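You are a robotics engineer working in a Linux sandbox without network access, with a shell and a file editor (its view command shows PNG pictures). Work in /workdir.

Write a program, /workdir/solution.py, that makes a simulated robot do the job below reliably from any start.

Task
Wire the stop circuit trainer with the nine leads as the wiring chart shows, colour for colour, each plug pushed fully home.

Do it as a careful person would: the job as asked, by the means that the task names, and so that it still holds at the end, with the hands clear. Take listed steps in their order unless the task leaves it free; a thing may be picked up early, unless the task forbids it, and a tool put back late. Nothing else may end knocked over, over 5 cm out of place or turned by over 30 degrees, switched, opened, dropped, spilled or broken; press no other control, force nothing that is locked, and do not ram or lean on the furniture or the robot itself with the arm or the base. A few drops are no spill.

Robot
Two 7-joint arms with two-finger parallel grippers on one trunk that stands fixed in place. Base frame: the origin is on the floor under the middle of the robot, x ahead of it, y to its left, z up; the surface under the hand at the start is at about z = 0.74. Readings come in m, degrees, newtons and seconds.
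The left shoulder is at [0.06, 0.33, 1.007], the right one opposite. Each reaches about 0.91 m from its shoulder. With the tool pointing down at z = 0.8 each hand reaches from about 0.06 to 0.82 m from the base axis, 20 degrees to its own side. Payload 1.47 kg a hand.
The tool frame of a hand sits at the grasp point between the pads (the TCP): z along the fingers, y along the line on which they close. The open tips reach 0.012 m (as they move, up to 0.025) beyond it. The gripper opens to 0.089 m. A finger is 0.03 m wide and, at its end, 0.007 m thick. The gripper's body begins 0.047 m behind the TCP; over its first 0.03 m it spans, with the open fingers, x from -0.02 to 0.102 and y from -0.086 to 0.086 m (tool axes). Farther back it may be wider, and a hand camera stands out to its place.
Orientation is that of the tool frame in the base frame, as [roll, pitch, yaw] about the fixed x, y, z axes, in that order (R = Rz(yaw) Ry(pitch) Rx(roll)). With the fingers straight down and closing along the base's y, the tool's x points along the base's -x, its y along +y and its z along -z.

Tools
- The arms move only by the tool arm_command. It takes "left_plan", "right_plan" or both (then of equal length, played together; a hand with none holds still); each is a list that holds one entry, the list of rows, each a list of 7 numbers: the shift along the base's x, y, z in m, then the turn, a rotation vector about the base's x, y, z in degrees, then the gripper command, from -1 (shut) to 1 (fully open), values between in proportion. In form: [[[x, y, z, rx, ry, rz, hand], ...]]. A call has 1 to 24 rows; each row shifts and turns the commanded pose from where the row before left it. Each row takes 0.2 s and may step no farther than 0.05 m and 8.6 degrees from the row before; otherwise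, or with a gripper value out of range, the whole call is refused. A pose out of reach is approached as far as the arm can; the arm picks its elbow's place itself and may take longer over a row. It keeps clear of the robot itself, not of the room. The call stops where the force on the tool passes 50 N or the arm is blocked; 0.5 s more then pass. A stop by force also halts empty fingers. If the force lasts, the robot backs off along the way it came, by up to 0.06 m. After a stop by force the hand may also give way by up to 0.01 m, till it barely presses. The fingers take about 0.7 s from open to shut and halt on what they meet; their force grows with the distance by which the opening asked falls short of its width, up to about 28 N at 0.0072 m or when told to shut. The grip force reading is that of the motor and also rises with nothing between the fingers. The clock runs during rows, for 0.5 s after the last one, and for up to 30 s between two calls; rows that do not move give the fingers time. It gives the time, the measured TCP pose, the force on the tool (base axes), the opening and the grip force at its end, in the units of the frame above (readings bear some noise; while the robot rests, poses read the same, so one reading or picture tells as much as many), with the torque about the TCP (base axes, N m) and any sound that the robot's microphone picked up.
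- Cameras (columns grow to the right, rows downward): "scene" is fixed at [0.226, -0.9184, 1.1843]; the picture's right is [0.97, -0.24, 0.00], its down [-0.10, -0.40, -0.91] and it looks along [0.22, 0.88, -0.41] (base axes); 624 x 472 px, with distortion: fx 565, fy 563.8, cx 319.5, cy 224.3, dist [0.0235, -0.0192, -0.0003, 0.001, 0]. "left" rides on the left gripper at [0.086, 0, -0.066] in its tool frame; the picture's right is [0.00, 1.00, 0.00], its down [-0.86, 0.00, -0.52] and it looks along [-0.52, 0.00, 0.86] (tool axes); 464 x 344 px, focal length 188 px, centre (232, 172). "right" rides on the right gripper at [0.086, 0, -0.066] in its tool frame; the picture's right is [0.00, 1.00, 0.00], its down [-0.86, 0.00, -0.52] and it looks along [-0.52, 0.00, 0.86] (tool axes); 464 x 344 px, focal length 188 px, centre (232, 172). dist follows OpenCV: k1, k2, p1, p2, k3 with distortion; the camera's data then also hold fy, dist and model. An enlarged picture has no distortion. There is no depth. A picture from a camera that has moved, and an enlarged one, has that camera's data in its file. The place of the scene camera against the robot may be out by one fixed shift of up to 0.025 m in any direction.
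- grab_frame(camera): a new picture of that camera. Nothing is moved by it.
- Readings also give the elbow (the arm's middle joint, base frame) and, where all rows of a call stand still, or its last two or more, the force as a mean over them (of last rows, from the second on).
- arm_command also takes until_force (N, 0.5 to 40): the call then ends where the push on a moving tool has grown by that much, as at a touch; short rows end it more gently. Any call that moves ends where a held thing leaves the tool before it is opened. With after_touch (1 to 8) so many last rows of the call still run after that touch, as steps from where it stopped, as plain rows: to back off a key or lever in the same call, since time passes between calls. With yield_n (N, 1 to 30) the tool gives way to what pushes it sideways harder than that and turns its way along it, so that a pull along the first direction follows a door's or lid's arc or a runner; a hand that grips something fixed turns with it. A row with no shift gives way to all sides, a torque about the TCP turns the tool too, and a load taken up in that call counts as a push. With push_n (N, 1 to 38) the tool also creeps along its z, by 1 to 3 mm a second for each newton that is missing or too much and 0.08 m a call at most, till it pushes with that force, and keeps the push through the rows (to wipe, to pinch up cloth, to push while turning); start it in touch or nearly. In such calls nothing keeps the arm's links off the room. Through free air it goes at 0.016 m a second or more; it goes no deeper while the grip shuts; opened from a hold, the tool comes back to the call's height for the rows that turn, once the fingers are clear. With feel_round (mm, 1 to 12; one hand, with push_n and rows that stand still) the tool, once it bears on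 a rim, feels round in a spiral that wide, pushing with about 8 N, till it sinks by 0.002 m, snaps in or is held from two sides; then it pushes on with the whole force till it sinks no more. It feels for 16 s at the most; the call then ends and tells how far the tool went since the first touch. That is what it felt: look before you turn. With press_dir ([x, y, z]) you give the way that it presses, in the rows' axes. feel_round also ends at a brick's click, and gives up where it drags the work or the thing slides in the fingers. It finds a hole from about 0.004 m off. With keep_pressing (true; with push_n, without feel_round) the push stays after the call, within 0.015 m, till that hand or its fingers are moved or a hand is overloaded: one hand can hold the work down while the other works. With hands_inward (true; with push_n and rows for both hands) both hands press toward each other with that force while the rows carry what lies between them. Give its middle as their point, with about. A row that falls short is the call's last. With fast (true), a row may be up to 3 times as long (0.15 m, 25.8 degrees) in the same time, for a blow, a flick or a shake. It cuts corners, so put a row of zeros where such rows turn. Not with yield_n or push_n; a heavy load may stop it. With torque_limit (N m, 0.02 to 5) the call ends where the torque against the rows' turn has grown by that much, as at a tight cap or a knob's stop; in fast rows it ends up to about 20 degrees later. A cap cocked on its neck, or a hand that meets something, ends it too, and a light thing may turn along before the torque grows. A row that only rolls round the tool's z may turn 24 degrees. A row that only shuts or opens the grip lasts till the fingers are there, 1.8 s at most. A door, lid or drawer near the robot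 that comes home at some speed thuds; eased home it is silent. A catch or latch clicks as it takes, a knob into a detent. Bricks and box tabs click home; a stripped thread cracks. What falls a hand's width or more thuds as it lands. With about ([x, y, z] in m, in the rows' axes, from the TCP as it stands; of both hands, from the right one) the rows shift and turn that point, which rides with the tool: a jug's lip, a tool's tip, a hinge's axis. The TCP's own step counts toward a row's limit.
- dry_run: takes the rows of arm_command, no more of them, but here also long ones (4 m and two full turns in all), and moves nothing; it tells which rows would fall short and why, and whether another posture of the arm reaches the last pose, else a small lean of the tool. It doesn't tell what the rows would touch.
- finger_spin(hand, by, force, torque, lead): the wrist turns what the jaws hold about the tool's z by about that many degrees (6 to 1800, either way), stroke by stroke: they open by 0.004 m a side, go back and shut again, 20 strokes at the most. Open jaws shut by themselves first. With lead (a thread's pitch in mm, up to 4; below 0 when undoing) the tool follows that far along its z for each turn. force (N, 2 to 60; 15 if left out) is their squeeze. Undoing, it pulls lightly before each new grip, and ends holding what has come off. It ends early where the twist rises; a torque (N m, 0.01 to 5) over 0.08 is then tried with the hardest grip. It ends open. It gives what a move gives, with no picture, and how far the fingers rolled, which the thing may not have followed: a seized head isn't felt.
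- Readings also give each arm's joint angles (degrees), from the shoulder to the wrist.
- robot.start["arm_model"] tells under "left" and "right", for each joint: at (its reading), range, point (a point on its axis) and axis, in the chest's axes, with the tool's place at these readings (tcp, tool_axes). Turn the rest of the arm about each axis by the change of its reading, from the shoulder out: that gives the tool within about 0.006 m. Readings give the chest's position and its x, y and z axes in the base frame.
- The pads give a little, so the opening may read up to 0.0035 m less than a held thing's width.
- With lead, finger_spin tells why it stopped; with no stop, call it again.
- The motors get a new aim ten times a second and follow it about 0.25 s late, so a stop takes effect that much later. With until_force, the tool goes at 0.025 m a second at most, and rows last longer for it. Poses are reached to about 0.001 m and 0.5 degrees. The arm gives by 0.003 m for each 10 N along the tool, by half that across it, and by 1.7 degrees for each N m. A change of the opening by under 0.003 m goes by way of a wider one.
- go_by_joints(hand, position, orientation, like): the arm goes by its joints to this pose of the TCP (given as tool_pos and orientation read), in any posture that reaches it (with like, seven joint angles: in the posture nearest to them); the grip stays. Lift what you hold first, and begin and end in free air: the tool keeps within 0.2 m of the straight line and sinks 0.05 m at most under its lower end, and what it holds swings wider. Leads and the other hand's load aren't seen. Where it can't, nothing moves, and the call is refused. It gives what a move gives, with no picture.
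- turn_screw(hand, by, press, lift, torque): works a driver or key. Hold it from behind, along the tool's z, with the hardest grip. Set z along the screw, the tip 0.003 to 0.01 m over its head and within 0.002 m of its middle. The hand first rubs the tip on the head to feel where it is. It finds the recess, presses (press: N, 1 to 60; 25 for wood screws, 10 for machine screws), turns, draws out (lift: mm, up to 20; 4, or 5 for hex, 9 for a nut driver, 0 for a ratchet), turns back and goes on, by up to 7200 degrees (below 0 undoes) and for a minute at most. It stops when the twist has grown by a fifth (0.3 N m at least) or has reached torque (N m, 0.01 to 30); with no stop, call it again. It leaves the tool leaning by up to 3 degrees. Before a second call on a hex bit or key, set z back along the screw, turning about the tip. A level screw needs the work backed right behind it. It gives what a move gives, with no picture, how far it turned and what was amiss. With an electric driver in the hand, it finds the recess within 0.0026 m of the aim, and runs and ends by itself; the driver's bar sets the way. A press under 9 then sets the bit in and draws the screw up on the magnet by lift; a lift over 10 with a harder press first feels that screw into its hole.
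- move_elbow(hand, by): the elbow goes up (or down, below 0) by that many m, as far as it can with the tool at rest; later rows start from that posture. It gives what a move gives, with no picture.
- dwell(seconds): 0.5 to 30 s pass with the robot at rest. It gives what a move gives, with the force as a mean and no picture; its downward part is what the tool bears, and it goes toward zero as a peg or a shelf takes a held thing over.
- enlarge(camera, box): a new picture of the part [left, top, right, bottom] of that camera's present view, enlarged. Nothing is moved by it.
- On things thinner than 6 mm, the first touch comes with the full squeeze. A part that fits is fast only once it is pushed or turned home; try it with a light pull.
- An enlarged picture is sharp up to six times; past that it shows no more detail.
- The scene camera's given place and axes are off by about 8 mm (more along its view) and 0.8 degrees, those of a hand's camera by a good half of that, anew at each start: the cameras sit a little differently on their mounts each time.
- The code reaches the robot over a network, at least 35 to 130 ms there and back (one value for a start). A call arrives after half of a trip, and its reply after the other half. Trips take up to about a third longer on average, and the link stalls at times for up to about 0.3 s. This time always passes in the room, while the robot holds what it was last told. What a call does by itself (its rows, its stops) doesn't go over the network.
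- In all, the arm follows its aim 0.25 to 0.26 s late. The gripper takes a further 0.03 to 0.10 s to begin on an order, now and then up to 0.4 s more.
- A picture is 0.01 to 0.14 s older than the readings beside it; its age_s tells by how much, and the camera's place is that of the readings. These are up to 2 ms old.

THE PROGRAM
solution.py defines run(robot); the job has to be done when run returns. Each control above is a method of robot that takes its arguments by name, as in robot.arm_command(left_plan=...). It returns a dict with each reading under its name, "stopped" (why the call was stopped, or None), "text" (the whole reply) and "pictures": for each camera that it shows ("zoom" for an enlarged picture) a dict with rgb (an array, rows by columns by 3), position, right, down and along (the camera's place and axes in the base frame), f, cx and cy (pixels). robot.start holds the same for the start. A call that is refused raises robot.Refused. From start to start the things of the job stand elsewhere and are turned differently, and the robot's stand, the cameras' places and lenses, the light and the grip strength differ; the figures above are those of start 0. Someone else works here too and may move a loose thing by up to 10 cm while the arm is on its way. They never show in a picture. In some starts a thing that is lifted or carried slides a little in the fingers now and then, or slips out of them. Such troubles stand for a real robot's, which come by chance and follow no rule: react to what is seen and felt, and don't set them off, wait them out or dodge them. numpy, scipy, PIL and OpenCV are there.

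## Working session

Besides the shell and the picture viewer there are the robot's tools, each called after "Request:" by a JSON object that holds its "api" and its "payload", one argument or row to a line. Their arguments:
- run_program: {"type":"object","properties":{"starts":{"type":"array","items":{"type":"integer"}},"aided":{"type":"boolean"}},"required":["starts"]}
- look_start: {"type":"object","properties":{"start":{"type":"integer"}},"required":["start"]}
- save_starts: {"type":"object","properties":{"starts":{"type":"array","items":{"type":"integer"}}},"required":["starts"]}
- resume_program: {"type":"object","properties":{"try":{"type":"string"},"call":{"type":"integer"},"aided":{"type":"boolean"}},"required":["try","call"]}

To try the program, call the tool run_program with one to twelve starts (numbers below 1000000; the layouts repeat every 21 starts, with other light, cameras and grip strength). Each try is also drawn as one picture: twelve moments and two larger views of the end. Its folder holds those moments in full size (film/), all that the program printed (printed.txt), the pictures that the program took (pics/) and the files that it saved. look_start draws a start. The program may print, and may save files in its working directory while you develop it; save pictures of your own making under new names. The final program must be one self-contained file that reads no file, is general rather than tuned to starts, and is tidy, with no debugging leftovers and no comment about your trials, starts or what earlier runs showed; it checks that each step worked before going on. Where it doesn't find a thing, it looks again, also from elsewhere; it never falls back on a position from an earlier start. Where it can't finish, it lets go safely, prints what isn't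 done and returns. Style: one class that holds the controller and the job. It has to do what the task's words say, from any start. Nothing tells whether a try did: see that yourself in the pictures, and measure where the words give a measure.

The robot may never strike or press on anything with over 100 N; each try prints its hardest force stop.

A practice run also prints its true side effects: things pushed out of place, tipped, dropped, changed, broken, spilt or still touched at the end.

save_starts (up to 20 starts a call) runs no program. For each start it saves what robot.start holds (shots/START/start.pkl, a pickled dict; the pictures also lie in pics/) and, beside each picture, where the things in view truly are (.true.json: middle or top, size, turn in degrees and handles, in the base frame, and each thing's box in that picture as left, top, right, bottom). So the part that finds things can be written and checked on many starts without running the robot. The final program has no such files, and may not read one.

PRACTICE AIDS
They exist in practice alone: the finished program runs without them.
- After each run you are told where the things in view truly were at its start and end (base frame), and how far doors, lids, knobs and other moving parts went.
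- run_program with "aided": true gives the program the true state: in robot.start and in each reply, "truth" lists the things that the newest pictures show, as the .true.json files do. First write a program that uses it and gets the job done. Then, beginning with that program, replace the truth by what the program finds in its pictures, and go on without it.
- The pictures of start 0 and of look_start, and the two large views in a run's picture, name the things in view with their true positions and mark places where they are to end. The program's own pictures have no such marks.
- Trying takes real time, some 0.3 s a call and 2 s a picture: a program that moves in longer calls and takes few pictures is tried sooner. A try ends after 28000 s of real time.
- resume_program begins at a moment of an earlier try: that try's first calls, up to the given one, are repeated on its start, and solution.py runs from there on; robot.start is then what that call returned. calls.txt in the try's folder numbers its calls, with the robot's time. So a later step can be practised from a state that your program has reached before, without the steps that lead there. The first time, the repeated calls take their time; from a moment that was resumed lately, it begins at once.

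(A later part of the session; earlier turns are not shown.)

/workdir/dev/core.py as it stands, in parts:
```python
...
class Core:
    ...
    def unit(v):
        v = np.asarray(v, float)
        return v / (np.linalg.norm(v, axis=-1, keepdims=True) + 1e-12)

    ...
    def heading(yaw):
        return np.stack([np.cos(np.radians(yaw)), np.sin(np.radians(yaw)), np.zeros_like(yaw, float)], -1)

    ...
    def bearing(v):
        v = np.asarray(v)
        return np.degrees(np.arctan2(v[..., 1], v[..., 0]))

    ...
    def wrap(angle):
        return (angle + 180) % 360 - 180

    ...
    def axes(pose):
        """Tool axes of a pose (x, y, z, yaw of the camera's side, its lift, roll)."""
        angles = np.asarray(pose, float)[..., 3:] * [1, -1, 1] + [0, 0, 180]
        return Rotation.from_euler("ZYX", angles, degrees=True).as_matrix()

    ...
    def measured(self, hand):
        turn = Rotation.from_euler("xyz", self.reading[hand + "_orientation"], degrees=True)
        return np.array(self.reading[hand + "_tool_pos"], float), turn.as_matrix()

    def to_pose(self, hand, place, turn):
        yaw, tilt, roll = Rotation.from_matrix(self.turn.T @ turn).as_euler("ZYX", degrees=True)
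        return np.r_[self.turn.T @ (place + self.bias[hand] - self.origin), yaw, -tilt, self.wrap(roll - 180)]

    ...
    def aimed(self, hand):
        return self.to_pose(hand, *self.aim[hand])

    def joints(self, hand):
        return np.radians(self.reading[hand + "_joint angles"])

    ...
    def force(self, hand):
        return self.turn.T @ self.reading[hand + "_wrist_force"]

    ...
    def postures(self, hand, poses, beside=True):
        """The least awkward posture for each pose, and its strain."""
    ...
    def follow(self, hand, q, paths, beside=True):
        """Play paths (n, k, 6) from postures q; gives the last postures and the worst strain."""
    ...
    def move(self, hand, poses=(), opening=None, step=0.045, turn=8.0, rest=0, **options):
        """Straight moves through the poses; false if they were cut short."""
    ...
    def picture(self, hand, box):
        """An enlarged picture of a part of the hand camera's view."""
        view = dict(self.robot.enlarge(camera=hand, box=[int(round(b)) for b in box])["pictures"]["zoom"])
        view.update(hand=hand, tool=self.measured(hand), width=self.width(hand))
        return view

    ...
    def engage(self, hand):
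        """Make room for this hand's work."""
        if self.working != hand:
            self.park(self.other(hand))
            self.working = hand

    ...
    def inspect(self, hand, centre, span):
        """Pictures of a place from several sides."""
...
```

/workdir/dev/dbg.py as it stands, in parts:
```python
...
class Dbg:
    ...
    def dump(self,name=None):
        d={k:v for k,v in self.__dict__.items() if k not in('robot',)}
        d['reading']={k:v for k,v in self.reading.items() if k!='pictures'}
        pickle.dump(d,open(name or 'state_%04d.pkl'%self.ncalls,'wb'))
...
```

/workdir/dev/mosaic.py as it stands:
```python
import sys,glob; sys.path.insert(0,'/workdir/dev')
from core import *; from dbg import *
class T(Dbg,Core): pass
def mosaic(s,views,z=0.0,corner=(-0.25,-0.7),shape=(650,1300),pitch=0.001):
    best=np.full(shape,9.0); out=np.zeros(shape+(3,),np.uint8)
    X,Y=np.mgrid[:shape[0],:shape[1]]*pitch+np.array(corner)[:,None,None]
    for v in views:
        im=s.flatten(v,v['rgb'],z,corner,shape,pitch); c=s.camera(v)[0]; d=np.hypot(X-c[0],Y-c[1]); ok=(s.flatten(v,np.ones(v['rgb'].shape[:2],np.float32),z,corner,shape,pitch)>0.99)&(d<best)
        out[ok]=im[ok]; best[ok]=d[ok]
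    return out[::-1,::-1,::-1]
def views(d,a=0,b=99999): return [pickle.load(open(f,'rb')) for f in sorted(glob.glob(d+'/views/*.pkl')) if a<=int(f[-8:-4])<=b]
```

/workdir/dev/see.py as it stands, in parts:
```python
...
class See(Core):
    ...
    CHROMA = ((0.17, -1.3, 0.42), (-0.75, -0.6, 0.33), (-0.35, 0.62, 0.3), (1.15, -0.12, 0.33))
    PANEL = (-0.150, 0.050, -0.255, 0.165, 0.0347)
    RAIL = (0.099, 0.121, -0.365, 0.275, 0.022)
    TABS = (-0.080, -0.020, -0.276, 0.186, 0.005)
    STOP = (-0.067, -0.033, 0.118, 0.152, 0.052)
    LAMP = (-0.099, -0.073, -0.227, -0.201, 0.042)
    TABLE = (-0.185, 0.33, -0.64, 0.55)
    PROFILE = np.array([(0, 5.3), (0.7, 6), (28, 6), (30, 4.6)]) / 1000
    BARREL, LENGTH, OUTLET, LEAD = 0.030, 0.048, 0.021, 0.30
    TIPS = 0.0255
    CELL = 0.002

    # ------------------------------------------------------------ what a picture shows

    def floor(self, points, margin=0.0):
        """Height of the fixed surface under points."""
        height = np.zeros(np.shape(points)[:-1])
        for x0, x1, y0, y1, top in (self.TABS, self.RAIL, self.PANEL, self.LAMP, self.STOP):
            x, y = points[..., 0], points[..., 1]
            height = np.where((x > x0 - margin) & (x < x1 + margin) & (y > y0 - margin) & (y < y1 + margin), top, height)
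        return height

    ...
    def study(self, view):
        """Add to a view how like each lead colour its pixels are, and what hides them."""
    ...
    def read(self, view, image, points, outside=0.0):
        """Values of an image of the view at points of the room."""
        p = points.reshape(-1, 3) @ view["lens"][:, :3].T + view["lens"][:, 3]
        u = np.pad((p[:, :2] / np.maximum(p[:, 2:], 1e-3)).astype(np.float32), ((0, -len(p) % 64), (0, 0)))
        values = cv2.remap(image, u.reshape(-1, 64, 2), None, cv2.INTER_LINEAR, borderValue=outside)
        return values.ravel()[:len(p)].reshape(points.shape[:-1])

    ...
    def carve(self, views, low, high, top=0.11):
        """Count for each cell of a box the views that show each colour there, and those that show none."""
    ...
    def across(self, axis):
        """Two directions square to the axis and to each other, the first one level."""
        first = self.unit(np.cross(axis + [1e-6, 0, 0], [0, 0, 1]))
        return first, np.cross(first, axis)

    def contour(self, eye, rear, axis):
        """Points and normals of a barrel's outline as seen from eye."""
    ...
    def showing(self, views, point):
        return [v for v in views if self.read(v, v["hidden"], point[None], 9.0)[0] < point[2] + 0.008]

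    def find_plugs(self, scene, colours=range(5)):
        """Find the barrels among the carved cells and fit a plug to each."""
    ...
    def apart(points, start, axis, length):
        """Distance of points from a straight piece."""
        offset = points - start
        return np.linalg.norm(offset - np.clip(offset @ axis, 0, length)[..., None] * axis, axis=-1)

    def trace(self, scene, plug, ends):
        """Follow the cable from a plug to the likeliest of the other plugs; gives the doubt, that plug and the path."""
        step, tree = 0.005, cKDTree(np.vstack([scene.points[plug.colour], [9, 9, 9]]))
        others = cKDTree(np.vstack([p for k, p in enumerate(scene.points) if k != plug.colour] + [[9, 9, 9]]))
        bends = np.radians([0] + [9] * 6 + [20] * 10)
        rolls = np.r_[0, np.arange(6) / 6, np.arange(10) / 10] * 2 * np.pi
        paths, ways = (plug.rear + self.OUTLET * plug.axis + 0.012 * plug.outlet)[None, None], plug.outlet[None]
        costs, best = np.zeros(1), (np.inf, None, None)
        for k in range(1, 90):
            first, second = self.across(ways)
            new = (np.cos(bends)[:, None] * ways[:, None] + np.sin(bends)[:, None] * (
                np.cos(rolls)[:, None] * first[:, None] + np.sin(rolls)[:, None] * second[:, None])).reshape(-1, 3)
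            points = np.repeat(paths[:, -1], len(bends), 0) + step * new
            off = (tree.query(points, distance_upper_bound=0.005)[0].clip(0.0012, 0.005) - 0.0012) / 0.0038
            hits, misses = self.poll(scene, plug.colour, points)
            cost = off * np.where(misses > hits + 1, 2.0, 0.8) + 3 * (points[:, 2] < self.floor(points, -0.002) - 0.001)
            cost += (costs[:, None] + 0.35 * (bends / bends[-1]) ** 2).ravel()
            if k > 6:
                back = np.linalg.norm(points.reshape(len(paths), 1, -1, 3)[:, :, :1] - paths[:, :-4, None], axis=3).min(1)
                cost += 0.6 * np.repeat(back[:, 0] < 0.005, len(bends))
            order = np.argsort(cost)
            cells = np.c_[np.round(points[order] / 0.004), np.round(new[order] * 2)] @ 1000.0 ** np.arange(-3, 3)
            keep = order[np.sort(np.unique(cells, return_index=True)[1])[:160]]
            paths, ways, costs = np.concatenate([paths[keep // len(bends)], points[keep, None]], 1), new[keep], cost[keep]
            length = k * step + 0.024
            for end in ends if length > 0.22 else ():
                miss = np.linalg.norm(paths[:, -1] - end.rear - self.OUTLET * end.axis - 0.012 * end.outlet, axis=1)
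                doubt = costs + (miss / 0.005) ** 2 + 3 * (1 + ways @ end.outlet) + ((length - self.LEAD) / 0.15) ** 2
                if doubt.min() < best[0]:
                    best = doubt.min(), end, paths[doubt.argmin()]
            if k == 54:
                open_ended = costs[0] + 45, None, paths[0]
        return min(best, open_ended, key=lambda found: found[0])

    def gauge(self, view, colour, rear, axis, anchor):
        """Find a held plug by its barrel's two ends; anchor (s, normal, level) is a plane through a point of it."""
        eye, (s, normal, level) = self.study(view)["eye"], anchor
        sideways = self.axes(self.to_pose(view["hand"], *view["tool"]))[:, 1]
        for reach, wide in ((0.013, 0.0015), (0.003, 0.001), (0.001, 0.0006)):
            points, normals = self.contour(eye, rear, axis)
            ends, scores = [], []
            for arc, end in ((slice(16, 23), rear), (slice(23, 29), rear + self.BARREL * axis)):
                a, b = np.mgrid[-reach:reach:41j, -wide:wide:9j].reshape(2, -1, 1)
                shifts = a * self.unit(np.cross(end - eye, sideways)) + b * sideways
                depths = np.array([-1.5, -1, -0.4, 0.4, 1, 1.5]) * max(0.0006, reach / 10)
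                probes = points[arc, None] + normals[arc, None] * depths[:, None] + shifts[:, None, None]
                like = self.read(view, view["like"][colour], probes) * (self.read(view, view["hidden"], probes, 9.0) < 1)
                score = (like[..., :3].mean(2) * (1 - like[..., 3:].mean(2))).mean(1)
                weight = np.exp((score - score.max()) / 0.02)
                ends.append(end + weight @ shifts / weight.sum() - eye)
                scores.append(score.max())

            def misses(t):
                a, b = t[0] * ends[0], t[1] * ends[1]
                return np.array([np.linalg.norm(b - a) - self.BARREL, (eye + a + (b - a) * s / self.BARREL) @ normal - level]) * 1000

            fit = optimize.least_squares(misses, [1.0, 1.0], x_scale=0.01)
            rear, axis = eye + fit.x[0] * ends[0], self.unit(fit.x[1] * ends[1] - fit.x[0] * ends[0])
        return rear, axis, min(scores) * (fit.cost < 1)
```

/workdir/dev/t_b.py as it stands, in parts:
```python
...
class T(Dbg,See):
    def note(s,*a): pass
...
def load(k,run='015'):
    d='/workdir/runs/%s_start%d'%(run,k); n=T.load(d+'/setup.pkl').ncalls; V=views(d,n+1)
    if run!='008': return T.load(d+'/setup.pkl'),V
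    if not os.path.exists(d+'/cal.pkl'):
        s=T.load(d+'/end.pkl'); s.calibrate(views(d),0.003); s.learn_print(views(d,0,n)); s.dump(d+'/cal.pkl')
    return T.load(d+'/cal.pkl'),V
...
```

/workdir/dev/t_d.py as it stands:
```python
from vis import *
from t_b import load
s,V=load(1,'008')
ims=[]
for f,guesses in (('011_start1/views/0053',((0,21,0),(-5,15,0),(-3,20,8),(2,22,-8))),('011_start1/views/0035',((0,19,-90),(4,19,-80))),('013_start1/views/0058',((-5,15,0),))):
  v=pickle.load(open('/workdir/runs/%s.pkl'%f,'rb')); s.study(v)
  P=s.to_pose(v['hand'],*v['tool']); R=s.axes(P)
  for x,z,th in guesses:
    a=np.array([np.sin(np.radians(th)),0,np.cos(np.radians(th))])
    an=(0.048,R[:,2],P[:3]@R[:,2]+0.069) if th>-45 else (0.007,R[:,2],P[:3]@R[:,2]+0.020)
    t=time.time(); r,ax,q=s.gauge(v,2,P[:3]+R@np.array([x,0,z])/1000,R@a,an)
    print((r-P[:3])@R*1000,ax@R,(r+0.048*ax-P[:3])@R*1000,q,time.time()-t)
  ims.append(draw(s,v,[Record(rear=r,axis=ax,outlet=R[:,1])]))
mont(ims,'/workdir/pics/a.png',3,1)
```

View /workdir/pics/b.png

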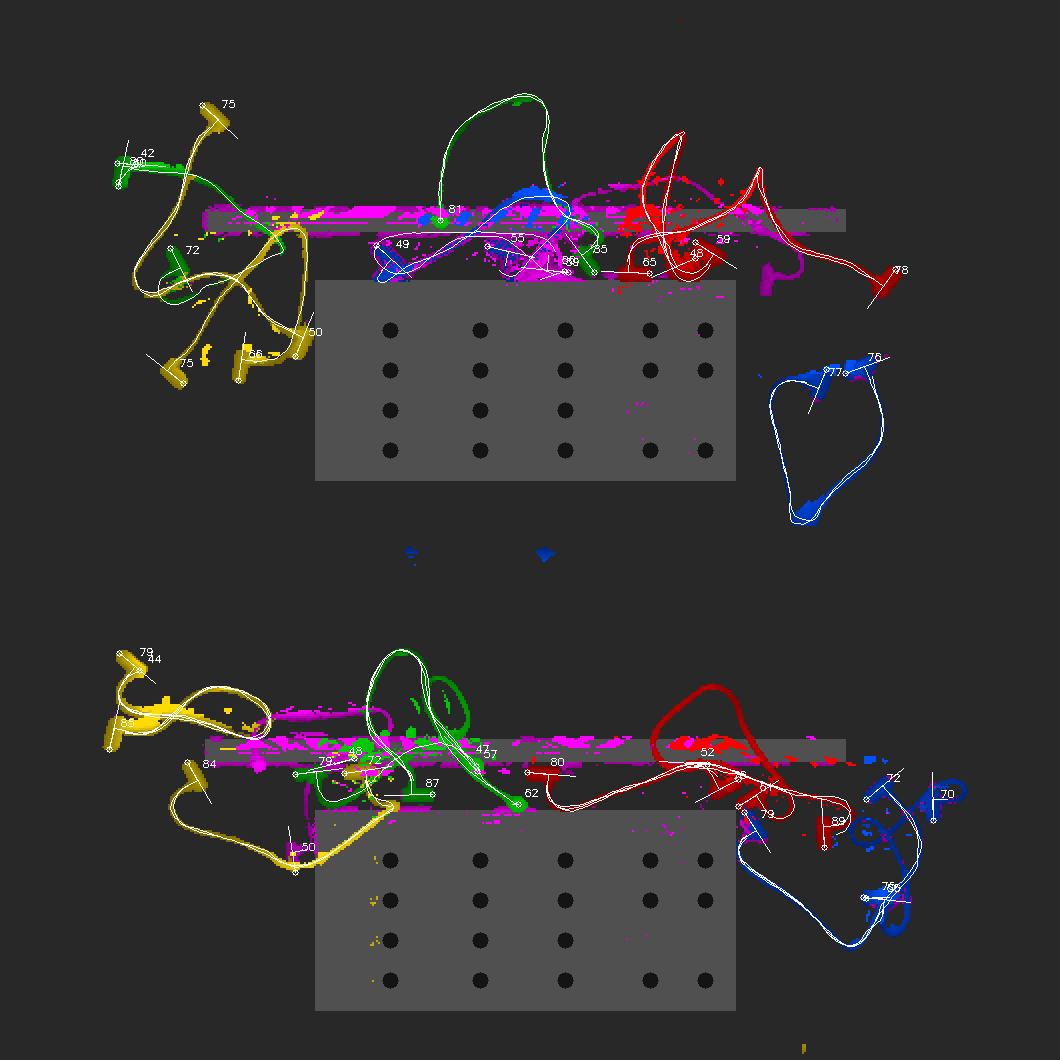

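```bash
cd /workdir/dev
python - <<'E'
p='see.py'; s=open(p).read()
s=s.replace("0.030, 0.048, 0.021, 0.30","0.030, 0.048, 0.021, 0.395")
s=s.replace("for k in range(1, 90):","for k in range(1, 80):").replace("((length - self.LEAD) / 0.15) ** 2","((length - self.LEAD) / 0.012) ** 2").replace("costs[0] + 45","costs[0] + 18")
s=s.replace("if length > 0.22 else","if length > 0.35 else").replace("if k == 54:","if k == 70:")
s=s.replace('''        others = cKDTree(np.vstack([p for k, p in enumerate(scene.points) if k != plug.colour] + [[9, 9, 9]]))\n''','')
i=s.index("    def gauge(")
s=s[:i]+'''    def barrel_ends(self, view, colour, rear, axis, sideways, reach):
        """Where the picture puts a barrel's two ends, within reach of their guess, and how clearly."""
        points, normals = self.contour(view["eye"], rear, axis)
        ends, scores, wide = [], [], 0.0005 + reach / 12
        for arc, end in ((slice(16, 23), rear), (slice(23, 29), rear + self.BARREL * axis)):
            a, b = np.mgrid[-reach:reach:41j, -wide:wide:9j].reshape(2, -1, 1)
            shifts = a * self.unit(np.cross(end - view["eye"], sideways)) + b * sideways
            depths = np.array([-1.5, -1, -0.4, 0.4, 1, 1.5]) * max(0.0006, reach / 10)
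            probes = points[arc, None] + normals[arc, None] * depths[:, None] + shifts[:, None, None]
            like = self.read(view, view["like"][colour], probes) * (self.read(view, view["hidden"], probes, 9.0) < 1)
            score = (like[..., :3].mean(2) * (1 - like[..., 3:].mean(2))).mean(1)
            weight = np.exp((score - score.max()) / 0.02)
            ends.append(end + weight @ shifts / weight.sum())
            scores.append(score.max())
        return ends, min(scores)

    def pin_tip(self, view, rear, axis, sideways):
        """Where the picture puts the pin's tip, if it stands out from a plain ground."""
        s, side = np.arange(0.039, 0.0561, 0.00025), np.linspace(-0.0045, 0.0045, 37)
        probes = rear + s[:, None, None] * axis + side[:, None] * sideways
        shade = np.log(self.read(view, view["rgb"][..., 1].astype(np.float32), probes) + 10)
        shade = np.abs(shade - np.linspace(shade[:, :3].mean(1), shade[:, -3:].mean(1), len(side)).T)
        pin = np.clip(shade / max(0.06, 0.5 * np.percentile(shade[:16], 80)) - 0.3, 0, 1)
        width = pin.sum(1) * (side[1] - side[0])
        end = int(np.argmax(width < 0.001))
        if end < 16 or not 0.0025 < np.median(width[:end]) < 0.0052 or width[end + 2:end + 8].mean() > 0.0007:
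            return None
        shaft = pin[end - 16:end - 2].mean(0).clip(0, 0.6)
        return rear + (s[end] - 0.0012) * axis + shaft @ side / shaft.sum() * sideways

    def gauge(self, view, colour, rear, axis, anchor):
        """Find a held plug in its hand's picture; anchor (s, normal, level) is a plane through a point of its axis."""
        eye, (s, normal, level) = self.study(view)["eye"], anchor
        sideways = self.axes(self.to_pose(view["hand"], *view["tool"]))[:, 1]

        def place(ends, length):
            def misses(t):
                a, b = t[:, None] * (ends - eye)
                return 1000 * np.array([np.linalg.norm(b - a) - length, (eye + a + (b - a) * s / length) @ normal - level])

            fit = optimize.least_squares(misses, [1.0, 1.0], x_scale=0.01)
            a, b = fit.x[:, None] * (ends - eye)
            return eye + a, self.unit(b - a), fit.cost < 1

        for reach in (0.013, 0.003, 0.001):
            ends, clear = self.barrel_ends(view, colour, rear, axis, sideways, reach)
            rear, axis, fits = place(np.array(ends), self.BARREL)
        tip = self.pin_tip(view, rear, axis, sideways)
        if tip is not None:
            rear, axis, fits = place(np.array([rear, tip]), self.LENGTH)
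        return rear, axis, clear * fits, tip is not None
'''
open(p,'w').write(s)
p='t_d.py'; s=open(p).read().replace("r,ax,q=","r,ax,*q="); open(p,'w').write(s)
E
python t_d.py
cat > job.py <<'E'
from see import *


class Job(See):
    WIRING = (("green", "D", "H"), ("green", "C", "G"), ("yellow", "B", "F"), ("yellow", "A", "E"),
              ("black", "P", "OUT"), ("blue", "R", "N"), ("blue", "M", "V-"), ("red", "K", "IN"), ("red", "J", "V+"))
    UP = np.array([0.0, 0.0, 1.0])
    ZONES = (-0.33, -0.03, 0.27)
    HOVER = 0.16
    TOP = 0.50

    # ------------------------------------------------------------ looking round

    def nearest_hand(self, point):
        """The hand that sees a place best; the working one unless the other is much nearer."""
        far = {h: np.linalg.norm((self.arms[h]["point"][0] - point)[:2]) for h in self.HANDS}
        return min(self.HANDS, key=lambda h: max(far[h], 0.5) - 0.09 * (h == self.working))

    def survey(self, colour, zones):
        """A coarse model of the leads in some zones of the bench."""
        views, here = [], self.pose(self.working or "left")[1]
        for y in sorted(zones, key=lambda y: abs(y - here)):
            centre = np.array([0.07, y, 0.0])
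            views += self.inspect(self.nearest_hand(centre), centre, 0.58)
        return self.model_of(views, colour, np.array([-0.22, min(zones) - 0.29]), np.array([0.33, max(zones) + 0.29]))

    def close_up(self, hand, colour, point, span=0.2):
        """A fine model of what lies round a point."""
        views = self.inspect(hand, point, span)
        return self.model_of(views, colour, point - 0.42 * span, point + 0.42 * span)

    def model_of(self, views, colour, low, high):
        scene = self.carve(views, low, high)
        scene.plugs = [p for p in self.find_plugs(scene, [colour]) if not self.socket_of(p.centre)]
        scene.all = np.vstack(scene.points)
        scene.colours = np.concatenate([np.full(len(p), k) for k, p in enumerate(scene.points)])
        return scene

    def socket_of(self, point):
        return next((n for n in self.seated if np.linalg.norm(point - self.sockets[n] - 0.015 * self.UP) < 0.012), None)

    # ------------------------------------------------------------ grips

    def solid(self, points, margin=0.0):
        """Height of what is fixed under points, with the plugs that are in their sockets."""
        height = self.floor(points, margin)
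        for name in self.seated:
            near = np.linalg.norm((points - self.sockets[name])[..., :2], axis=-1) < 0.007 + margin
            height = np.where(near, self.FACE + self.BARREL + 0.003, height)
        return height

    def lowest_tips(self, pose, opening, margin=0.0012):
        """How low the finger tips can come at this pose without touching what is fixed."""
        u, v = np.mgrid[-0.015:0.0151:0.005, 0:1.01:0.25].reshape(2, -1)
        lowest = 0.0
        for thick, rise in ((0.007, 0.0), (0.013, 0.009), (0.045, 0.036)):
            points = np.vstack([np.c_[u, sign * (opening / 2 + thick * v), 0 * u] for sign in (1, -1)])
            lowest = max(lowest, self.solid(pose[:3] + points @ self.axes(pose).T, margin).max() - rise)
        body = np.mgrid[-0.02:0.103:0.01, -0.086:0.087:0.01, 0:1].reshape(3, -1).T
        return max(lowest, self.solid(pose[:3] + body @ self.axes(pose).T, margin).max() - 0.069)

    def crowding(self, points, pose, opening):
        """About how many millimetres of cable are in the fingers' way."""
        u, v, h = ((points - pose[:3]) @ self.axes(pose) * [1, 1, -1] + [0, 0, self.TIPS]).T
        v = np.abs(v) - opening / 2
        weight = np.select([(v < 0.008) & (h > -0.001), (v < 0.0135) & (h > 0.009), (v < 0.03) & (h > 0.036)], [1, 0.4, 0.05])
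        weight = weight * np.clip((0.017 - np.abs(u)) / 0.003, 0, 1) * np.where(h > 0.02, 0.4, 1)
        return weight.sum() / 5

    def plug_grips(self, scene, plug):
        """Ways to take a plug by its rear with the fingers pointing down, the best first."""
        near = np.linalg.norm((scene.all - plug.rear)[:, :2], axis=1) < 0.05
        points, own = scene.all[near], scene.colours[near] == plug.colour
        raised = points - np.outer(np.clip(points[:, 2] - plug.centre[2], -0.006, 0.008), self.UP) * 0.7
        outlet = plug.rear + self.OUTLET * plug.axis
        itself = (self.apart(raised, plug.rear, plug.axis, self.BARREL) < np.where(own, 0.0092, 0.0075)) | \
            own & (self.apart(raised, outlet, plug.outlet, 0.016) < 0.0055)
        points, grips = points[~itself], []
        if plug.axis[2] < -0.85:
            ways = [(plug.rear + 0.006 * plug.axis, self.bearing(plug.outlet) + turn, 0.018, plug.rear[2] - 0.013, cost)
                    for turn, cost in ((90, 0), (-90, 0), (60, 1), (120, 1), (-60, 1), (-120, 1), (180, 4), (0, 4))]
        else:
            level, side = self.unit(plug.axis * [1, 1, 0]), self.across(plug.axis)[0]
            ways = [(plug.rear + front * plug.axis - 0.015 * level + shift * side, self.bearing(-plug.axis), opening,
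                     (plug.rear + 0.006 * plug.axis)[2] - 0.010, (0.016 - front) * 1200 + (0.019 - opening) * 500 + abs(shift) * 800)
                    for front in (0.016, 0.0135, 0.011) for opening, shift in ((0.019, 0), (0.016, 0), (0.016, 0.001), (0.016, -0.001))]
        for point, yaw, opening, wanted, cost in ways:
            pose = np.r_[point[:2], 0, yaw, 0, 0]
            tips = max(wanted, self.lowest_tips(pose, opening) + 0.0003)
            pose[2] = tips + self.TIPS
            if tips < wanted + 0.0058:
                grips.append(Record(pose=pose, opening=opening, plug=plug, colour=plug.colour,
                                    cost=cost + self.crowding(points, pose, opening)))
        return sorted(grips, key=lambda g: g.cost)

    def descend(self, hand, grip):
        """Bring the open fingers down round the thing; false if something stops them."""
        above = grip.pose + np.r_[0.035 * self.UP, 0, 0, 0]
        self.move(hand, above, opening=grip.opening, step=0.03, rest=2)
        self.move(hand, grip.pose + np.r_[0.006 * self.UP, 0, 0, 0], step=0.004, until_force=4)
        if not self.reading["stopped"]:
            self.move(hand, grip.pose - np.r_[0.0007 * self.UP, 0, 0, 0], step=0.0015, until_force=3)
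        short = self.pose(hand)[2] - grip.pose[2]
        self.note("descended", self.pose(hand) - grip.pose, self.force(hand))
        return short < 0.0018

    def take(self, hand, grip):
        """Take hold of a plug and lift it a little; gives its place in the fingers, or None."""
        above = np.r_[grip.pose[:2], self.HOVER, grip.pose[3:]]
        if not self.reach(hand, above, grip.posture):
            return None
        plug, held = grip.plug, None
        if self.descend(hand, grip):
            self.move(hand, opening=0.0)
            self.note("closed", self.width(hand))
            if 0.0105 < self.width(hand) < 0.0135:
                pose = self.pose(hand)
                held = Record(colour=plug.colour, rear=(plug.rear - pose[:3]) @ self.axes(pose) * [1, 0, 1],
                              axis=self.unit(plug.axis @ self.axes(pose) * [1, 0, 1]), outlet=plug.outlet @ self.axes(pose))
        if held is None:
            self.move(hand, opening=max(grip.opening, self.width(hand) + 0.005))
        self.rise(hand, 0.03, step=0.005, until_force=12)
        self.note("lifted", self.width(hand), self.force(hand), self.reading["stopped"])
        if held is None or self.width(hand) < 0.0105:
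            self.rise(hand, self.HOVER - self.pose(hand)[2], opening=0.02)
            return None
        return held

    def rise(self, hand, by, **options):
        return self.move(hand, self.aimed(hand) + np.r_[by * self.UP, 0, 0, 0], **options)

    def holding(self, hand):
        return self.width(hand) > 0.0105

    # ------------------------------------------------------------ turning a plug upright

    def stations(self, scene, near):
        """Places on the panel's walls where a pin can bear, the best first."""
        x0, x1, y0, y1, _ = self.PANEL
        places = [((x, y, 0), yaw) for y in np.arange(y0 + 0.02, y1 - 0.01, 0.02) for x, yaw in ((x1, 0), (x0, 180))]
        places += [((x, y, 0), yaw) for x in np.arange(x0 + 0.02, x1 - 0.01, 0.02) for y, yaw in ((y1, 90), (y0, -90))]
        points, found = scene.all[scene.all[:, 2] > 0.012], []
        for place, yaw in places:
            out = self.heading(yaw)
            u, v, z = ((points - place) @ np.array([out, np.cross(self.UP, out), self.UP]).T).T
            swept = (np.abs(v) < 0.022) & (u < 0.065) & (z > 0.012 + 0.45 * u.clip(0) - 1.2 * u.clip(None, 0)) | \
                (np.abs(v) < 0.09) & (u > -0.14) & (u < 0.1) & (z > 0.085)
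            far = max(np.linalg.norm((place + 0.03 * out - p)[:2]) for p in near)
            seen = len(self.showing(scene.views, place + 0.01 * out + 0.02 * self.UP))
            cost = swept.sum() / 15 + 10 * far + 150 * max(0, far - 0.26) + 2 * max(0, 3 - seen) + (0, 0.3, 1)[abs(yaw) // 90]
            cost += 3 * (self.floor(place - 0.03 * out, 0.02) > 0.045)
            found.append(Record(place=np.array(place), yaw=yaw, cost=cost))
        return sorted(found, key=lambda s: s.cost)

    def pivot_path(self, held, station):
        """Poses that bear the pin on a wall and swing the hand over it till the plug hangs along the fingers."""
        pitch, out = np.degrees(np.arctan2(held.axis[2], -held.axis[0])), self.heading(station.yaw)
        first, poses = np.clip(42 - pitch, 0, 50), []
        for t in np.linspace(0, 1, 9):
            pose = np.r_[0, 0, 0, station.yaw, first * (1 - t), 0]
            slope = np.radians((first + pitch) * (1 - t) + 90 * t)
            tip = station.place + 0.0019 * out + (0.021 + 0.004 * t) * self.UP
            pose[:3] = tip + 0.045 * (np.cos(slope) * out + np.sin(slope) * self.UP) - self.axes(pose) @ (held.rear + 0.003 * held.axis)
            poses.append(pose)
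        clear = poses[0] + np.r_[0.007 * out, 0, 0, 0]
        return np.array([np.r_[clear[:2], self.HOVER, clear[3:]], clear] + poses)

    def upright(self, held):
        return held.axis[2] > np.cos(np.radians(14))

    def pivot(self, hand, held, station):
        """Turn the held plug in the fingers; the hand is over the station."""
        path = self.pivot_path(held, station)
        self.move(hand, path[1] + np.r_[0.03 * self.UP, 0, 0, 0], step=0.03)
        done = self.move(hand, path[1], step=0.005, until_force=4) and self.move(hand, path[2:], step=0.004, until_force=12)
        pose = self.pose(hand)
        self.note("pivoted", done, pose - path[-1], self.force(hand), self.width(hand))
        if done:
            pivot, axis = held.rear + 0.003 * held.axis, np.array([0, 0, 1.0])
            angle = np.arctan2(axis[0], axis[2]) - np.arctan2(held.axis[0], held.axis[2])
            held.rear, held.axis = pivot - 0.003 * axis, axis
            held.outlet = Rotation.from_rotvec([0, angle, 0]).apply(held.outlet)
        self.move(hand, self.aimed(hand) + np.r_[0.003 * self.heading(station.yaw) + 0.05 * self.UP, 0, 0, 0], step=0.02)
        return done and self.holding(hand)

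    # ------------------------------------------------------------ plugging in

    def carry_pose(self, held, tip, yaw):
        """The pose that holds the plug upright with its tip at a point."""
        pose = np.r_[0, 0, 0, yaw, np.degrees(np.arctan2(-held.axis[0], held.axis[2])), 0]
        pose[:3] = tip - self.axes(pose) @ (held.rear + self.LENGTH * held.axis)
        return pose

    def check_hold(self, hand, held, view=None, tip_height=None):
        """Look how the plug sits in the fingers; false if it isn't seen there."""
        view = view or self.picture(hand, (174, 158, 290, 244))
        pose = self.to_pose(hand, *view["tool"])
        place, turn = pose[:3], self.axes(pose)
        rear, axis = place + turn @ held.rear, turn @ held.axis
        if tip_height is None:
            anchor = 0.003, turn[:, 2], turn[:, 2] @ (rear + 0.003 * axis)
        else:
            anchor = self.LENGTH, tip_height[0] @ turn.T, tip_height[0] @ turn.T @ place + tip_height[1]
        rear, axis, clear, tip = self.gauge(view, held.colour, rear, axis, anchor)
        self.note("hold", (rear - place) @ turn * 1000, axis @ turn, (rear + self.LENGTH * axis - place) @ turn * 1000, clear, tip)
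        if clear < 0.35:
            return False
        held.rear, held.axis, held.view = (rear - place) @ turn, axis @ turn, view
        return True

    def plain_spot(self, scene, held, socket, yaw):
        """A pose near the socket at which the hand's camera sees the plug against the bare panel."""
        pose = self.carry_pose(held, self.sockets[socket] + 0.045 * self.UP, yaw)
        points = pose[:3] + (held.rear + np.array([-0.008, 0.034, 0.044, 0.052])[:, None] * held.axis) @ self.axes(pose).T
        eye = pose[:3] + self.axes(pose) @ self.EYE
        behind = eye + (points - eye) * ((self.FACE - eye[2]) / (points[:, 2:] - eye[2]))
        busy = self.print.copy()
        cells = lambda p: tuple(np.moveaxis(np.clip((p[..., :2] - self.PANEL[:4:2]) * 2000, 0, (399, 839)).astype(int), -1, 0))
        busy[cells(scene.all[scene.all[:, 2] > self.FACE])] = 1
        busy[[0, -1]] = busy[:, [0, -1]] = 1
        for name in self.seated:
            busy[cells(self.sockets[name] + np.linspace(0, 0.6, 20)[:, None] * (behind[2] - points[2]))] = 1
        room = cv2.distanceTransform(1 - busy, cv2.DIST_L2, 3) / 2000
        shifts = np.mgrid[-0.07:0.0701:0.0025, -0.07:0.0701:0.0025, 0:1].reshape(3, -1).T
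        score = room[cells(behind + shifts[:, None])].clip(0, 0.011) @ [1 if held.colour == 4 else 0.3, 1, 1, 1]
        return pose + np.r_[shifts[np.argmax(score - 0.03 * np.linalg.norm(shifts, axis=1))], 0, 0, 0]

    def tip_of(self, hand, held):
        pose = self.pose(hand)
        return pose[:3] + self.axes(pose) @ (held.rear + self.LENGTH * held.axis)

    def insert(self, hand, held, socket, yaw, scene):
        """Feel the pin's height on the socket's rim, then push it in; true once it is well in."""
        place = self.sockets[socket]
        self.move(hand, self.plain_spot(scene, held, socket, yaw), step=0.03, rest=2)
        if not self.check_hold(hand, held) or not self.upright(held):
            return False
        rim = place - 0.006 * self.axes(self.pose(hand))[:, 1] * np.sign(held.outlet[1] + 1e-6)
        self.move(hand, [self.carry_pose(held, rim + z * self.UP, yaw) for z in (0.04, 0.009)], step=0.02, rest=1)
        self.move(hand, self.carry_pose(held, rim - 0.009 * self.UP, yaw), step=0.0013, until_force=2)
        if not self.reading["stopped"]:
            return False
        pose = self.pose(hand)
        self.note("touch", self.tip_of(hand, held) - rim, self.force(hand))
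        if not self.check_hold(hand, held, held.view, (self.axes(pose)[2], self.FACE - pose[2])):
            return False
        for dx, dy in ((0, 0), (0.0015, 0), (-0.0015, 0), (0, 0.0015), (0, -0.0015)):
            aim = place + self.axes(pose)[:, :2] @ (dx, dy) * [1, 1, 0]
            self.move(hand, [self.aimed(hand) + np.r_[0.003 * self.UP, 0, 0, 0], self.carry_pose(held, aim + 0.003 * self.UP, yaw)], step=0.004, rest=2)
            self.move(hand, self.carry_pose(held, aim - 0.008 * self.UP, yaw), step=0.0013, until_force=3.5)
            depth = self.FACE - self.tip_of(hand, held)[2]
            self.note("entered", self.tip_of(hand, held) - place, self.force(hand))
            if not self.holding(hand):
                return False
            if depth > 0.0035:
                self.move(hand, self.carry_pose(held, aim - 0.021 * self.UP, yaw), step=0.002, until_force=8)
                self.note("pushed", self.tip_of(hand, held) - place, self.force(hand))
                return self.FACE - self.tip_of(hand, held)[2] > 0.008
        return False

    def press_home(self, hand, socket, yaw):
        """Press on the plug with shut fingers; gives how far it then stands proud."""
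        top = np.r_[self.sockets[socket] + (self.BARREL + self.TIPS) * self.UP, yaw, 0, 0]
        lifted = lambda z: top + np.r_[z * self.UP, 0, 0, 0]
        self.move(hand, lifted(0.016), opening=0.0, rest=3)
        self.move(hand, lifted(-0.004), step=0.003, until_force=4)
        self.move(hand, rest=9, push_n=22)
        self.note("pressed", self.pose(hand) - top, self.force(hand))
        self.aim[hand] = self.measured(hand)
        self.move(hand, lifted(0.009), rest=2)
        self.move(hand, lifted(0.003), rest=1)
        self.move(hand, lifted(-0.004), step=0.001, until_force=2)
        proud = self.pose(hand)[2] - top[2] if self.reading["stopped"] else -1
        self.note("proud", socket, proud)
        self.move(hand, lifted(0.02), rest=1)
        return proud
E
```

```text
[-1.5723 -0.4363 21.0052] [-0.0137  0.0054  0.9999] [-2.2304 -0.1791 69.    ] [np.float32(0.6566221), True] 0.020940065383911133
[-1.5801 -0.4427 21.0052] [-0.0136  0.0056  0.9999] [-2.2321 -0.1757 69.    ] [np.float32(0.65689415), True] 0.019490957260131836
[-1.6827 -0.4037 21.0031] [-0.0104  0.0044  0.9999] [-2.1821 -0.1944 69.    ] [np.float32(0.6485961), True] 0.01954340934753418
[-1.4922 -0.4547 21.0066] [-0.0156  0.0058  0.9999] [-2.241 -0.178 69.   ] [np.float32(0.6661896), True] 0.019067764282226562
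[ 2.3343 -0.3895 19.4195] [-0.9965  0.0096  0.0829] [-45.4981   0.0732  23.3999] [np.float32(0.6183658), True] 0.019655227661132812
[ 2.2122 -0.3844 19.4059] [-0.9964  0.0089  0.0849] [-45.6127   0.0428  23.4799] [np.float32(0.61253923), True] 0.019965171813964844
[-1.3797  0.7604 21.1101] [-0.0594 -0.0325  0.9977] [-4.2294 -0.8004 69.    ] [np.float32(0.5472353), False] 0.01762080192565918
```

```bash
cd /workdir/dev; cat >> job.py <<'E'

    # ------------------------------------------------------------ carrying

    def landing_spot(self, scene, hand, socket):
        """A bare place on the table for a lead's free plug, within the lead's reach of the socket."""
        spots = np.mgrid[-0.11:0.24:0.01, -0.55:0.45:0.01, 0:1].reshape(3, -1).T
        spots = spots[self.solid(spots, 0.04) == 0]
        seen = sum(self.read(v, v["hidden"], spots, 9.0) < 0.005 for v in scene.views)
        room = cKDTree(scene.all[:, :2]).query(spots[:, :2], 12)[0][:, -1].clip(0, 0.09)
        walls = sum(self.solid(spots, margin) > 0.01 for margin in (0.05, 0.06, 0.07, 0.08))
        far = np.linalg.norm((spots - self.sockets[socket])[:, :2], axis=1)
        reach = np.linalg.norm((spots - self.arms[hand]["point"][0])[:, :2], axis=1)
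        cost = -100 * room + 0.8 * walls + 5 * far + 150 * (far - 0.28).clip(0) + 3 * (seen < 2) + 60 * (-0.07 - spots[:, 0]).clip(0)
        cost += 60 * (reach - 0.55).clip(0) + 60 * (0.27 - reach).clip(0)
        return spots[cost.argmin()]

    def socket_yaws(self, held, socket):
        """Yaws of the hand at the socket, the best first: the cable is to leave over the near edge."""
        turn = np.degrees(np.arctan2(held.outlet[1], held.outlet[0]))
        return [180 + turn + d for d in (0, 20, -20, 40, -40, 60, -60, 90, -90)]

    def hands_for(self, grips, socket):
        """The best of the grips that a hand can take and then bring to the socket, with that hand."""
        found = []
        for hand in self.HANDS if grips else ():
            q, strain = self.postures(hand, np.array([g.pose for g in grips]), False)
            there = self.postures(hand, np.array([np.r_[self.sockets[socket][:2], z, yaw, 0, 0] for yaw in (90, -90) for z in (0.09, 0.2)]), False)[1].max()
            for grip, posture, s in zip(grips, q, strain):
                if max(s, there) < 0.9:
                    found.append(Record(**{**vars(grip), "cost": grip.cost + 3 * s + 2 * there + 0.5 * (hand != self.working)}, hand=hand, posture=posture))
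        return min(found, key=lambda g: g.cost, default=None)

    def lift_free(self, hand, spot):
        """Lift the held lead till it hangs free over the spot."""
        here = self.aimed(hand)
        towards = self.bearing(spot - self.arms[hand]["point"][0])
        for tilt, turn in ((0, 0), (30, 0), (55, 0), (30, 40), (30, -40)):
            top = np.r_[spot[:2], self.TOP, towards + turn, tilt, 0]
            top[3] = here[3] + self.wrap(top[3] - here[3])
            for yaw in (top[3], top[3] - 360 * np.sign(top[3] - here[3])):
                top[3] = yaw
                middle = np.r_[0.75 * here[:2] + 0.25 * spot[:2], 0.33, 0.4 * here[3:] + 0.6 * top[3:]]
                path = np.array([here, np.r_[here[:2], 0.14, here[3:]], middle, top])
                if self.follow(hand, self.joints(hand)[None], path[None])[1][0] < 0.9:
                    return self.move(hand, path[1], step=0.02) and self.move(hand, path[2:], until_force=5, unwound=True) \
                        and self.holding(hand)
        self.note("no way up")
        return False

    def swing_to(self, hand, options, high):
        """Go to the first of the options (lists of poses) that the arm can follow, turning the hand at a high place."""
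        here = self.aimed(hand)
        for k, poses in enumerate(options):
            poses = np.array(poses, float)
            poses[:, 3] += here[3] + self.wrap(poses[0, 3] - here[3]) - poses[0, 3]
            for whole in (0, -360 * np.sign(poses[0, 3] - here[3])):
                poses[:, 3] += whole
                turn = abs(poses[0, 3] - here[3])
                over = np.r_[high, here[3] + (poses[0, 3] - here[3]) * 0.5, 0, 0]
                ways = [[over, poses[0]]] if turn > 60 else [[poses[0]]]
                for way in ways:
                    path = np.array([here, *way, *poses[1:]])
                    if turn < 300 and self.follow(hand, self.joints(hand)[None], path[None])[1][0] < 0.95:
                        return k if self.move(hand, way, step=0.025, unwound=True) else None
        return None

    def put_down(self, hand):
        """Lay what is held on the table and let go."""
        self.note("put down")
        raise RuntimeError("put down")

    def plug_in(self, colour, socket, mate):
        """One try at bringing a plug of the colour into the socket; mate is the socket for the lead's other end."""
        tether = self.seated.get(mate)
        place = self.sockets[socket]
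        if tether:
            scene = self.survey(colour, [(place[1] + self.spot[1]) / 2])
            doubt, partner, _ = self.trace(scene, tether, scene.plugs)
            self.note("partner", doubt, partner and partner.centre, self.spot)
            plugs = [partner] if partner else sorted(scene.plugs, key=lambda p: np.linalg.norm(p.centre - self.spot))[:1]
        else:
            scene = self.survey(colour, self.ZONES[1:] if colour < 2 else self.ZONES[:2] if colour < 4 else self.ZONES)
            plugs = [p for p in scene.plugs if p.quality > 0.5]
        self.show(scene)
        rough = [g for g in (self.hands_for(self.plug_grips(scene, p), socket) for p in plugs) if g]
        self.note("rough", [(g.plug.centre.round(3), g.hand, round(g.cost, 1)) for g in rough])
        for guess in sorted(rough, key=lambda g: g.cost)[:3]:
            close = self.close_up(guess.hand, colour, guess.plug.centre)
            self.show(close)
            found = [p for p in close.plugs if np.linalg.norm(p.centre - guess.plug.centre) < 0.02 and p.quality > 0.55]
            grip = self.hands_for([g for p in found for g in self.plug_grips(close, p)], socket)
            self.note("fine", grip)
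            if grip and grip.cost < 12:
                break
        else:
            return False
        hand = grip.hand
        self.engage(hand)
        held = self.take(hand, grip)
        if held is None:
            return False
        self.check_hold(hand, held)
        if tether:
            anchor = tether.rear
            self.rise(hand, self.HOVER - self.pose(hand)[2], step=0.02)
        else:
            anchor = self.spot = self.landing_spot(scene, hand, socket)
            self.note("spot", self.spot)
            if not self.lift_free(hand, self.spot):
                return self.put_down(hand)
            self.peek(hand, self.spot + 0.25 * self.UP, 0.7)
            self.rise(hand, 0.41 - self.pose(hand)[2], step=0.02)
        high = np.r_[anchor[:2] + 0.3 * (place - anchor)[:2], 0.3]
        if not self.upright(held):
            stations = self.stations(scene, (anchor, place))[:12]
            k = self.swing_to(hand, (self.pivot_path(held, s)[[0, 1, 6, 10]] for s in stations), high)
            self.note("station", k, k is not None and stations[k])
            if k is None or not self.pivot(hand, held, stations[k]):
                return self.put_down(hand)
            self.rise(hand, self.HOVER + 0.02 - self.pose(hand)[2])
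        yaws = self.socket_yaws(held, socket)
        k = self.swing_to(hand, ([self.carry_pose(held, place + z * self.UP, yaw) for z in (0.08, 0)] for yaw in yaws), high)
        if k is None or not self.insert(hand, held, socket, yaws[k], scene):
            return self.put_down(hand)
        outlet = self.unit(self.axes(self.pose(hand)) @ held.outlet * [1, 1, 0])
        self.move(hand, opening=0.02)
        self.aim[hand] = self.measured(hand)
        self.rise(hand, 0.02, step=0.01)
        self.seated[socket] = Record(colour=colour, rear=place + self.BARREL * self.UP, axis=-self.UP, outlet=outlet)
        self.press_home(hand, socket, yaws[k])
        self.rise(hand, self.HOVER + 0.02 - self.pose(hand)[2], opening=self.SPAN)
        self.peek(hand, place, 0.5)
        return True

    def show(self, scene):
        pass

    def peek(self, hand, point, span):
        pass
E
cat > rig.py <<'E'
import sys; sys.path.insert(0,'/workdir/dev')
from job import *; from dbg import *
import vis, traceback
class T(Dbg,Job):
    def show(s,scene):
        os.makedirs('scenes',exist_ok=True)
        hi=scene.low[:2]+np.array(scene.votes.shape[1:])*s.CELL
        px=0.001 if hi[1]-scene.low[1]>0.4 else 0.0005
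        cv2.imwrite('scenes/%04d.png'%s.ncalls,vis.top(s,scene,px=px,lo=scene.low[:2],hi=hi))
        s.note('scene',[v['call'] for v in scene.views][::4],' '.join('(%.0f,%.0f,%.0f q%.0f m%.0f)'%(*p.centre*1000,p.quality*100,p.margin*100) for p in scene.plugs))
        s.dump()
    def peek(s,hand,point,span): s.side(point,span)
E
cat > ../solution.py <<'E'
import sys; sys.path.insert(0,'/workdir/dev')
from rig import *
def run(robot):
    s=T.load('/workdir/runs/015_start1/setup.pkl',robot); s.seated={}
    try:
        for a,b in (('R','N'),('N','R')):
            s.note('RESULT',a,s.plug_in(2,a,b))
    finally:
        s.dump('end.pkl')
E
```

```text
(no output)
```

```bash
cd /workdir; tail -32 runs/015_start1/calls.txt | head -8; python -c "
import pickle;print(pickle.load(open('runs/015_start1/setup.pkl','rb'))['ncalls'])"
```

```text
29 46.4 s enlarge
30 48.3 s arm_command
31 48.4 s enlarge
32 50.2 s arm_command
33 50.2 s enlarge
34 51.8 s arm_command
35 51.9 s enlarge
36 58.2 s arm_command
35
```

Request:
{"api": "resume_program", "payload": {
  "try": "015_start1",
  "call": 35
}}

```text
start 1: the program ran to its end; ended at 125 s after 62 calls; force stops 0; side effects: none; picture: runs/016_start1/film.png
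truly, at the start (base frame, m): yellow lead middle [0.659, 0.391, 0.746]; yellow plug middle [0.785, 0.367, 0.746], turned -55.0 degrees; yellow plug middle [0.577, 0.285, 0.746], turned 4.0 degrees; yellow lead middle [0.616, 0.322, 0.751]; yellow plug middle [0.545, 0.416, 0.746], turned 83.0 degrees; yellow plug middle [0.554, 0.339, 0.746], turned 82.0 degrees; green lead middle [0.672, 0.37, 0.752]; green plug middle [0.747, 0.459, 0.746], turned 80.0 degrees; green plug middle [0.639, 0.408, 0.745], turned -62.0 degrees; green lead middle [0.75, 0.067, 0.753]; green plug middle [0.694, 0.145, 0.768], turned -90.0 degrees; green plug middle [0.66, 0.003, 0.747], turned -52.0 degrees; black lead middle [0.695, -0.092, 0.758]; black plug middle [0.644, 0.04, 0.747], turned -5.0 degrees; black plug middle [0.638, -0.186, 0.747], turned -93.0 degrees; blue lead middle [0.67, 0.096, 0.765]
truly, at the end (base frame, m): yellow lead middle [0.659, 0.391, 0.746]; yellow plug middle [0.785, 0.367, 0.746], turned -55.0 degrees; yellow plug middle [0.577, 0.285, 0.746], turned 4.0 degrees; yellow lead middle [0.616, 0.322, 0.751]; yellow plug middle [0.545, 0.416, 0.746], turned 83.0 degrees; yellow plug middle [0.554, 0.339, 0.746], turned 82.0 degrees; green lead middle [0.672, 0.37, 0.752]; green plug middle [0.747, 0.459, 0.746], turned 80.0 degrees; green plug middle [0.639, 0.408, 0.745], turned -62.0 degrees; green lead middle [0.75, 0.067, 0.753]; green plug middle [0.694, 0.145, 0.768], turned -90.0 degrees; green plug middle [0.66, 0.003, 0.747], turned -52.0 degrees; black lead middle [0.695, -0.092, 0.758]; black plug middle [0.644, 0.04, 0.747], turned -5.0 degrees; black plug middle [0.638, -0.186, 0.747], turned -93.0 degrees; blue lead middle [0.67, 0.096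, 0.765]
```

```bash
cd /workdir; cut -c1-420 runs/016_start1/log.txt; tail -5 runs/016_start1/printed.txt | cut -c1-200
```

```text
[  51   66.2     4] scene [37, 45] (-53,-340,5 q75 m44) (81,-23,9 q74 m45) (-37,-379,7 q65 m57) (75,92,9 q60 m28)
[  51   66.2     4] rough [(array([-0.053, -0.34 ,  0.005]), 'right', np.float64(10.1)), (array([-0.037, -0.379,  0.007]), 'right', np.float64(15.8))]
[  59   76.5     5] scene [53] (-53,-340,6 q91 m62) (-38,-378,6 q89 m80)
[  59   76.5     5] fine namespace(pose=array([ -0.0392,  -0.3446,   0.0258, -21.9965,   0.    ,   0.    ]), opening=0.016, plug=namespace(colour=2, rear=array([-0.0386, -0.3459,  0.007 ]), axis=array([-0.925 ,  0.3737, -0.0683]), outlet=array([ 0.3783,  0.9224, -0.0775]), score=np.float32(1.2266669), stub=np.float32(0.9437994), pin=np.float32(0.113147005), margin=np.float32(0.6209825), centre=array([-0.0525, -0.3403
[  63   84.2     5]   cmd right 5 {'until_force': 3} [ -0.0379  -0.3478   0.0298 -21.7723  -0.1     -0.1   ] w 0.0155 F [0.  0.  0.3]  ["stopped in row 4 (right hand): the force on the tool changed by as much as was asked; the commanded pose now lies on the row's line, as far along as the tool got"]
[  63   84.2     5] descended [ 0.0013 -0.0032  0.004   0.2242 -0.1    -0.1   ] [0.  0.  0.3]
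[  65   87.0     5] lifted 0.0208 [-1.0003  0.5995  0.3   ] None
[  66   88.1     5] RESULT R False
[  82  103.0     7] scene [68, 76] (-53,-341,5 q80 m48) (-38,-383,5 q72 m61) (81,-23,7 q70 m61) (73,92,6 q59 m33)
[  82  103.0     8] rough [(array([-0.053, -0.341,  0.005]), 'right', np.float64(6.0)), (array([-0.038, -0.383,  0.005]), 'right', np.float64(8.7))]
[  90  113.1     8] scene [84] (-53,-341,6 q91 m64) (-38,-382,6 q89 m71)
[  90  113.1     8] fine namespace(pose=array([ -0.0396,  -0.3459,   0.0258, -22.0702,   0.    ,   0.    ]), opening=0.019, plug=namespace(colour=2, rear=array([-0.0387, -0.3463,  0.0068]), axis=array([-0.9261,  0.3755, -0.0378]), outlet=array([ 0.3773,  0.9234, -0.0701]), score=np.float32(1.2476988), stub=np.float32(0.9437933), pin=np.float32(0.121562205), margin=np.float32(0.63662785), centre=array([-0.0526, -0.340
[  94  121.0     8]   cmd right 5 {'until_force': 3} [ -0.0378  -0.3469   0.0294 -21.8723   0.3     -0.1   ] w 0.0186 F [-0.8  0.7  1.1]  ["stopped in row 5 (right hand): the force on the tool changed by as much as was asked; the commanded pose now lies on the row's line, as far along as the tool got"]
[  94  121.0     8] descended [ 0.0018 -0.001   0.0036  0.1979  0.3    -0.1   ] [-0.8003  0.6996  1.1   ]
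[  96  123.7     8] lifted 0.0235 [ 0.3003 -0.5999 -0.5   ] None
[  97  124.8     8] RESULT N False
```

```bash
cd /workdir/dev; python - <<'E'
p='job.py'; s=open(p).read()
s=s.replace("for thick, rise in ((0.007, 0.0), (0.013, 0.009), (0.045, 0.036)):","for thick, rise in ((0.007, 0.0), (0.01, 0.004), (0.013, 0.008), (0.045, 0.036)):")
s=s.replace("np.select([(v < 0.008) & (h > -0.001), (v < 0.0135) & (h > 0.009), (v < 0.03) & (h > 0.036)], [1, 0.4, 0.05])",
 "np.select([(v < 0.0075) & (h > -0.001), (v < 0.0135) & (h > 1.3 * (v - 0.007)), (v < 0.03) & (h > 0.036)], [1, 0.4, 0.05])")
i=s.index("    def descend("); j=s.index("    def take(")
s=s[:i]+'''    def descend(self, hand, grip):
        """Bring the open fingers down round the thing, pushing neighbours aside; false if something stops them."""
        lifted = lambda z: grip.pose + np.r_[z * self.UP, 0, 0, 0]
        self.move(hand, lifted(0.04), opening=grip.opening, step=0.03, rest=2)
        self.note("above", self.pose(hand) - grip.pose)
        if self.move(hand, lifted(0.014), step=0.005, until_force=4):
            self.move(hand, rest=1)
            self.note("above", self.pose(hand) - grip.pose)
        for wider in (0.012, 0.022, None):
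            self.move(hand, lifted(-0.0007), step=0.002, until_force=3)
            short = self.pose(hand)[2] - grip.pose[2]
            self.note("descended", self.pose(hand) - grip.pose, self.force(hand))
            tips = self.pose(hand)[2] - self.TIPS
            if not 0.0015 < short < 0.009 or wider is None or self.lowest_tips(grip.pose, grip.opening + wider) > tips:
                break
            self.move(hand, opening=grip.opening + wider)
            self.move(hand, lifted(short + 0.001), opening=grip.opening, rest=3)
        return short < 0.0018

'''+s[j:]
s=s.replace('self.note("fine", grip)','self.note("fine", grip and (grip.hand, grip.pose, grip.opening, grip.cost, grip.plug.axis, grip.plug.outlet))')
open(p,'w').write(s)
E
cat > /workdir/dev/last.sh <<'E'
#!/bin/bash
d=${1:-$(ls -d /workdir/runs/* | tail -1)}
grep -v "the force on the tool changed" $d/log.txt | cut -c1-${2:-260} | tail -${3:-70}; grep -A12 Traceback $d/printed.txt | tail -8 | cut -c1-200
E
chmod +x last.sh
```

```text
(no output)
```

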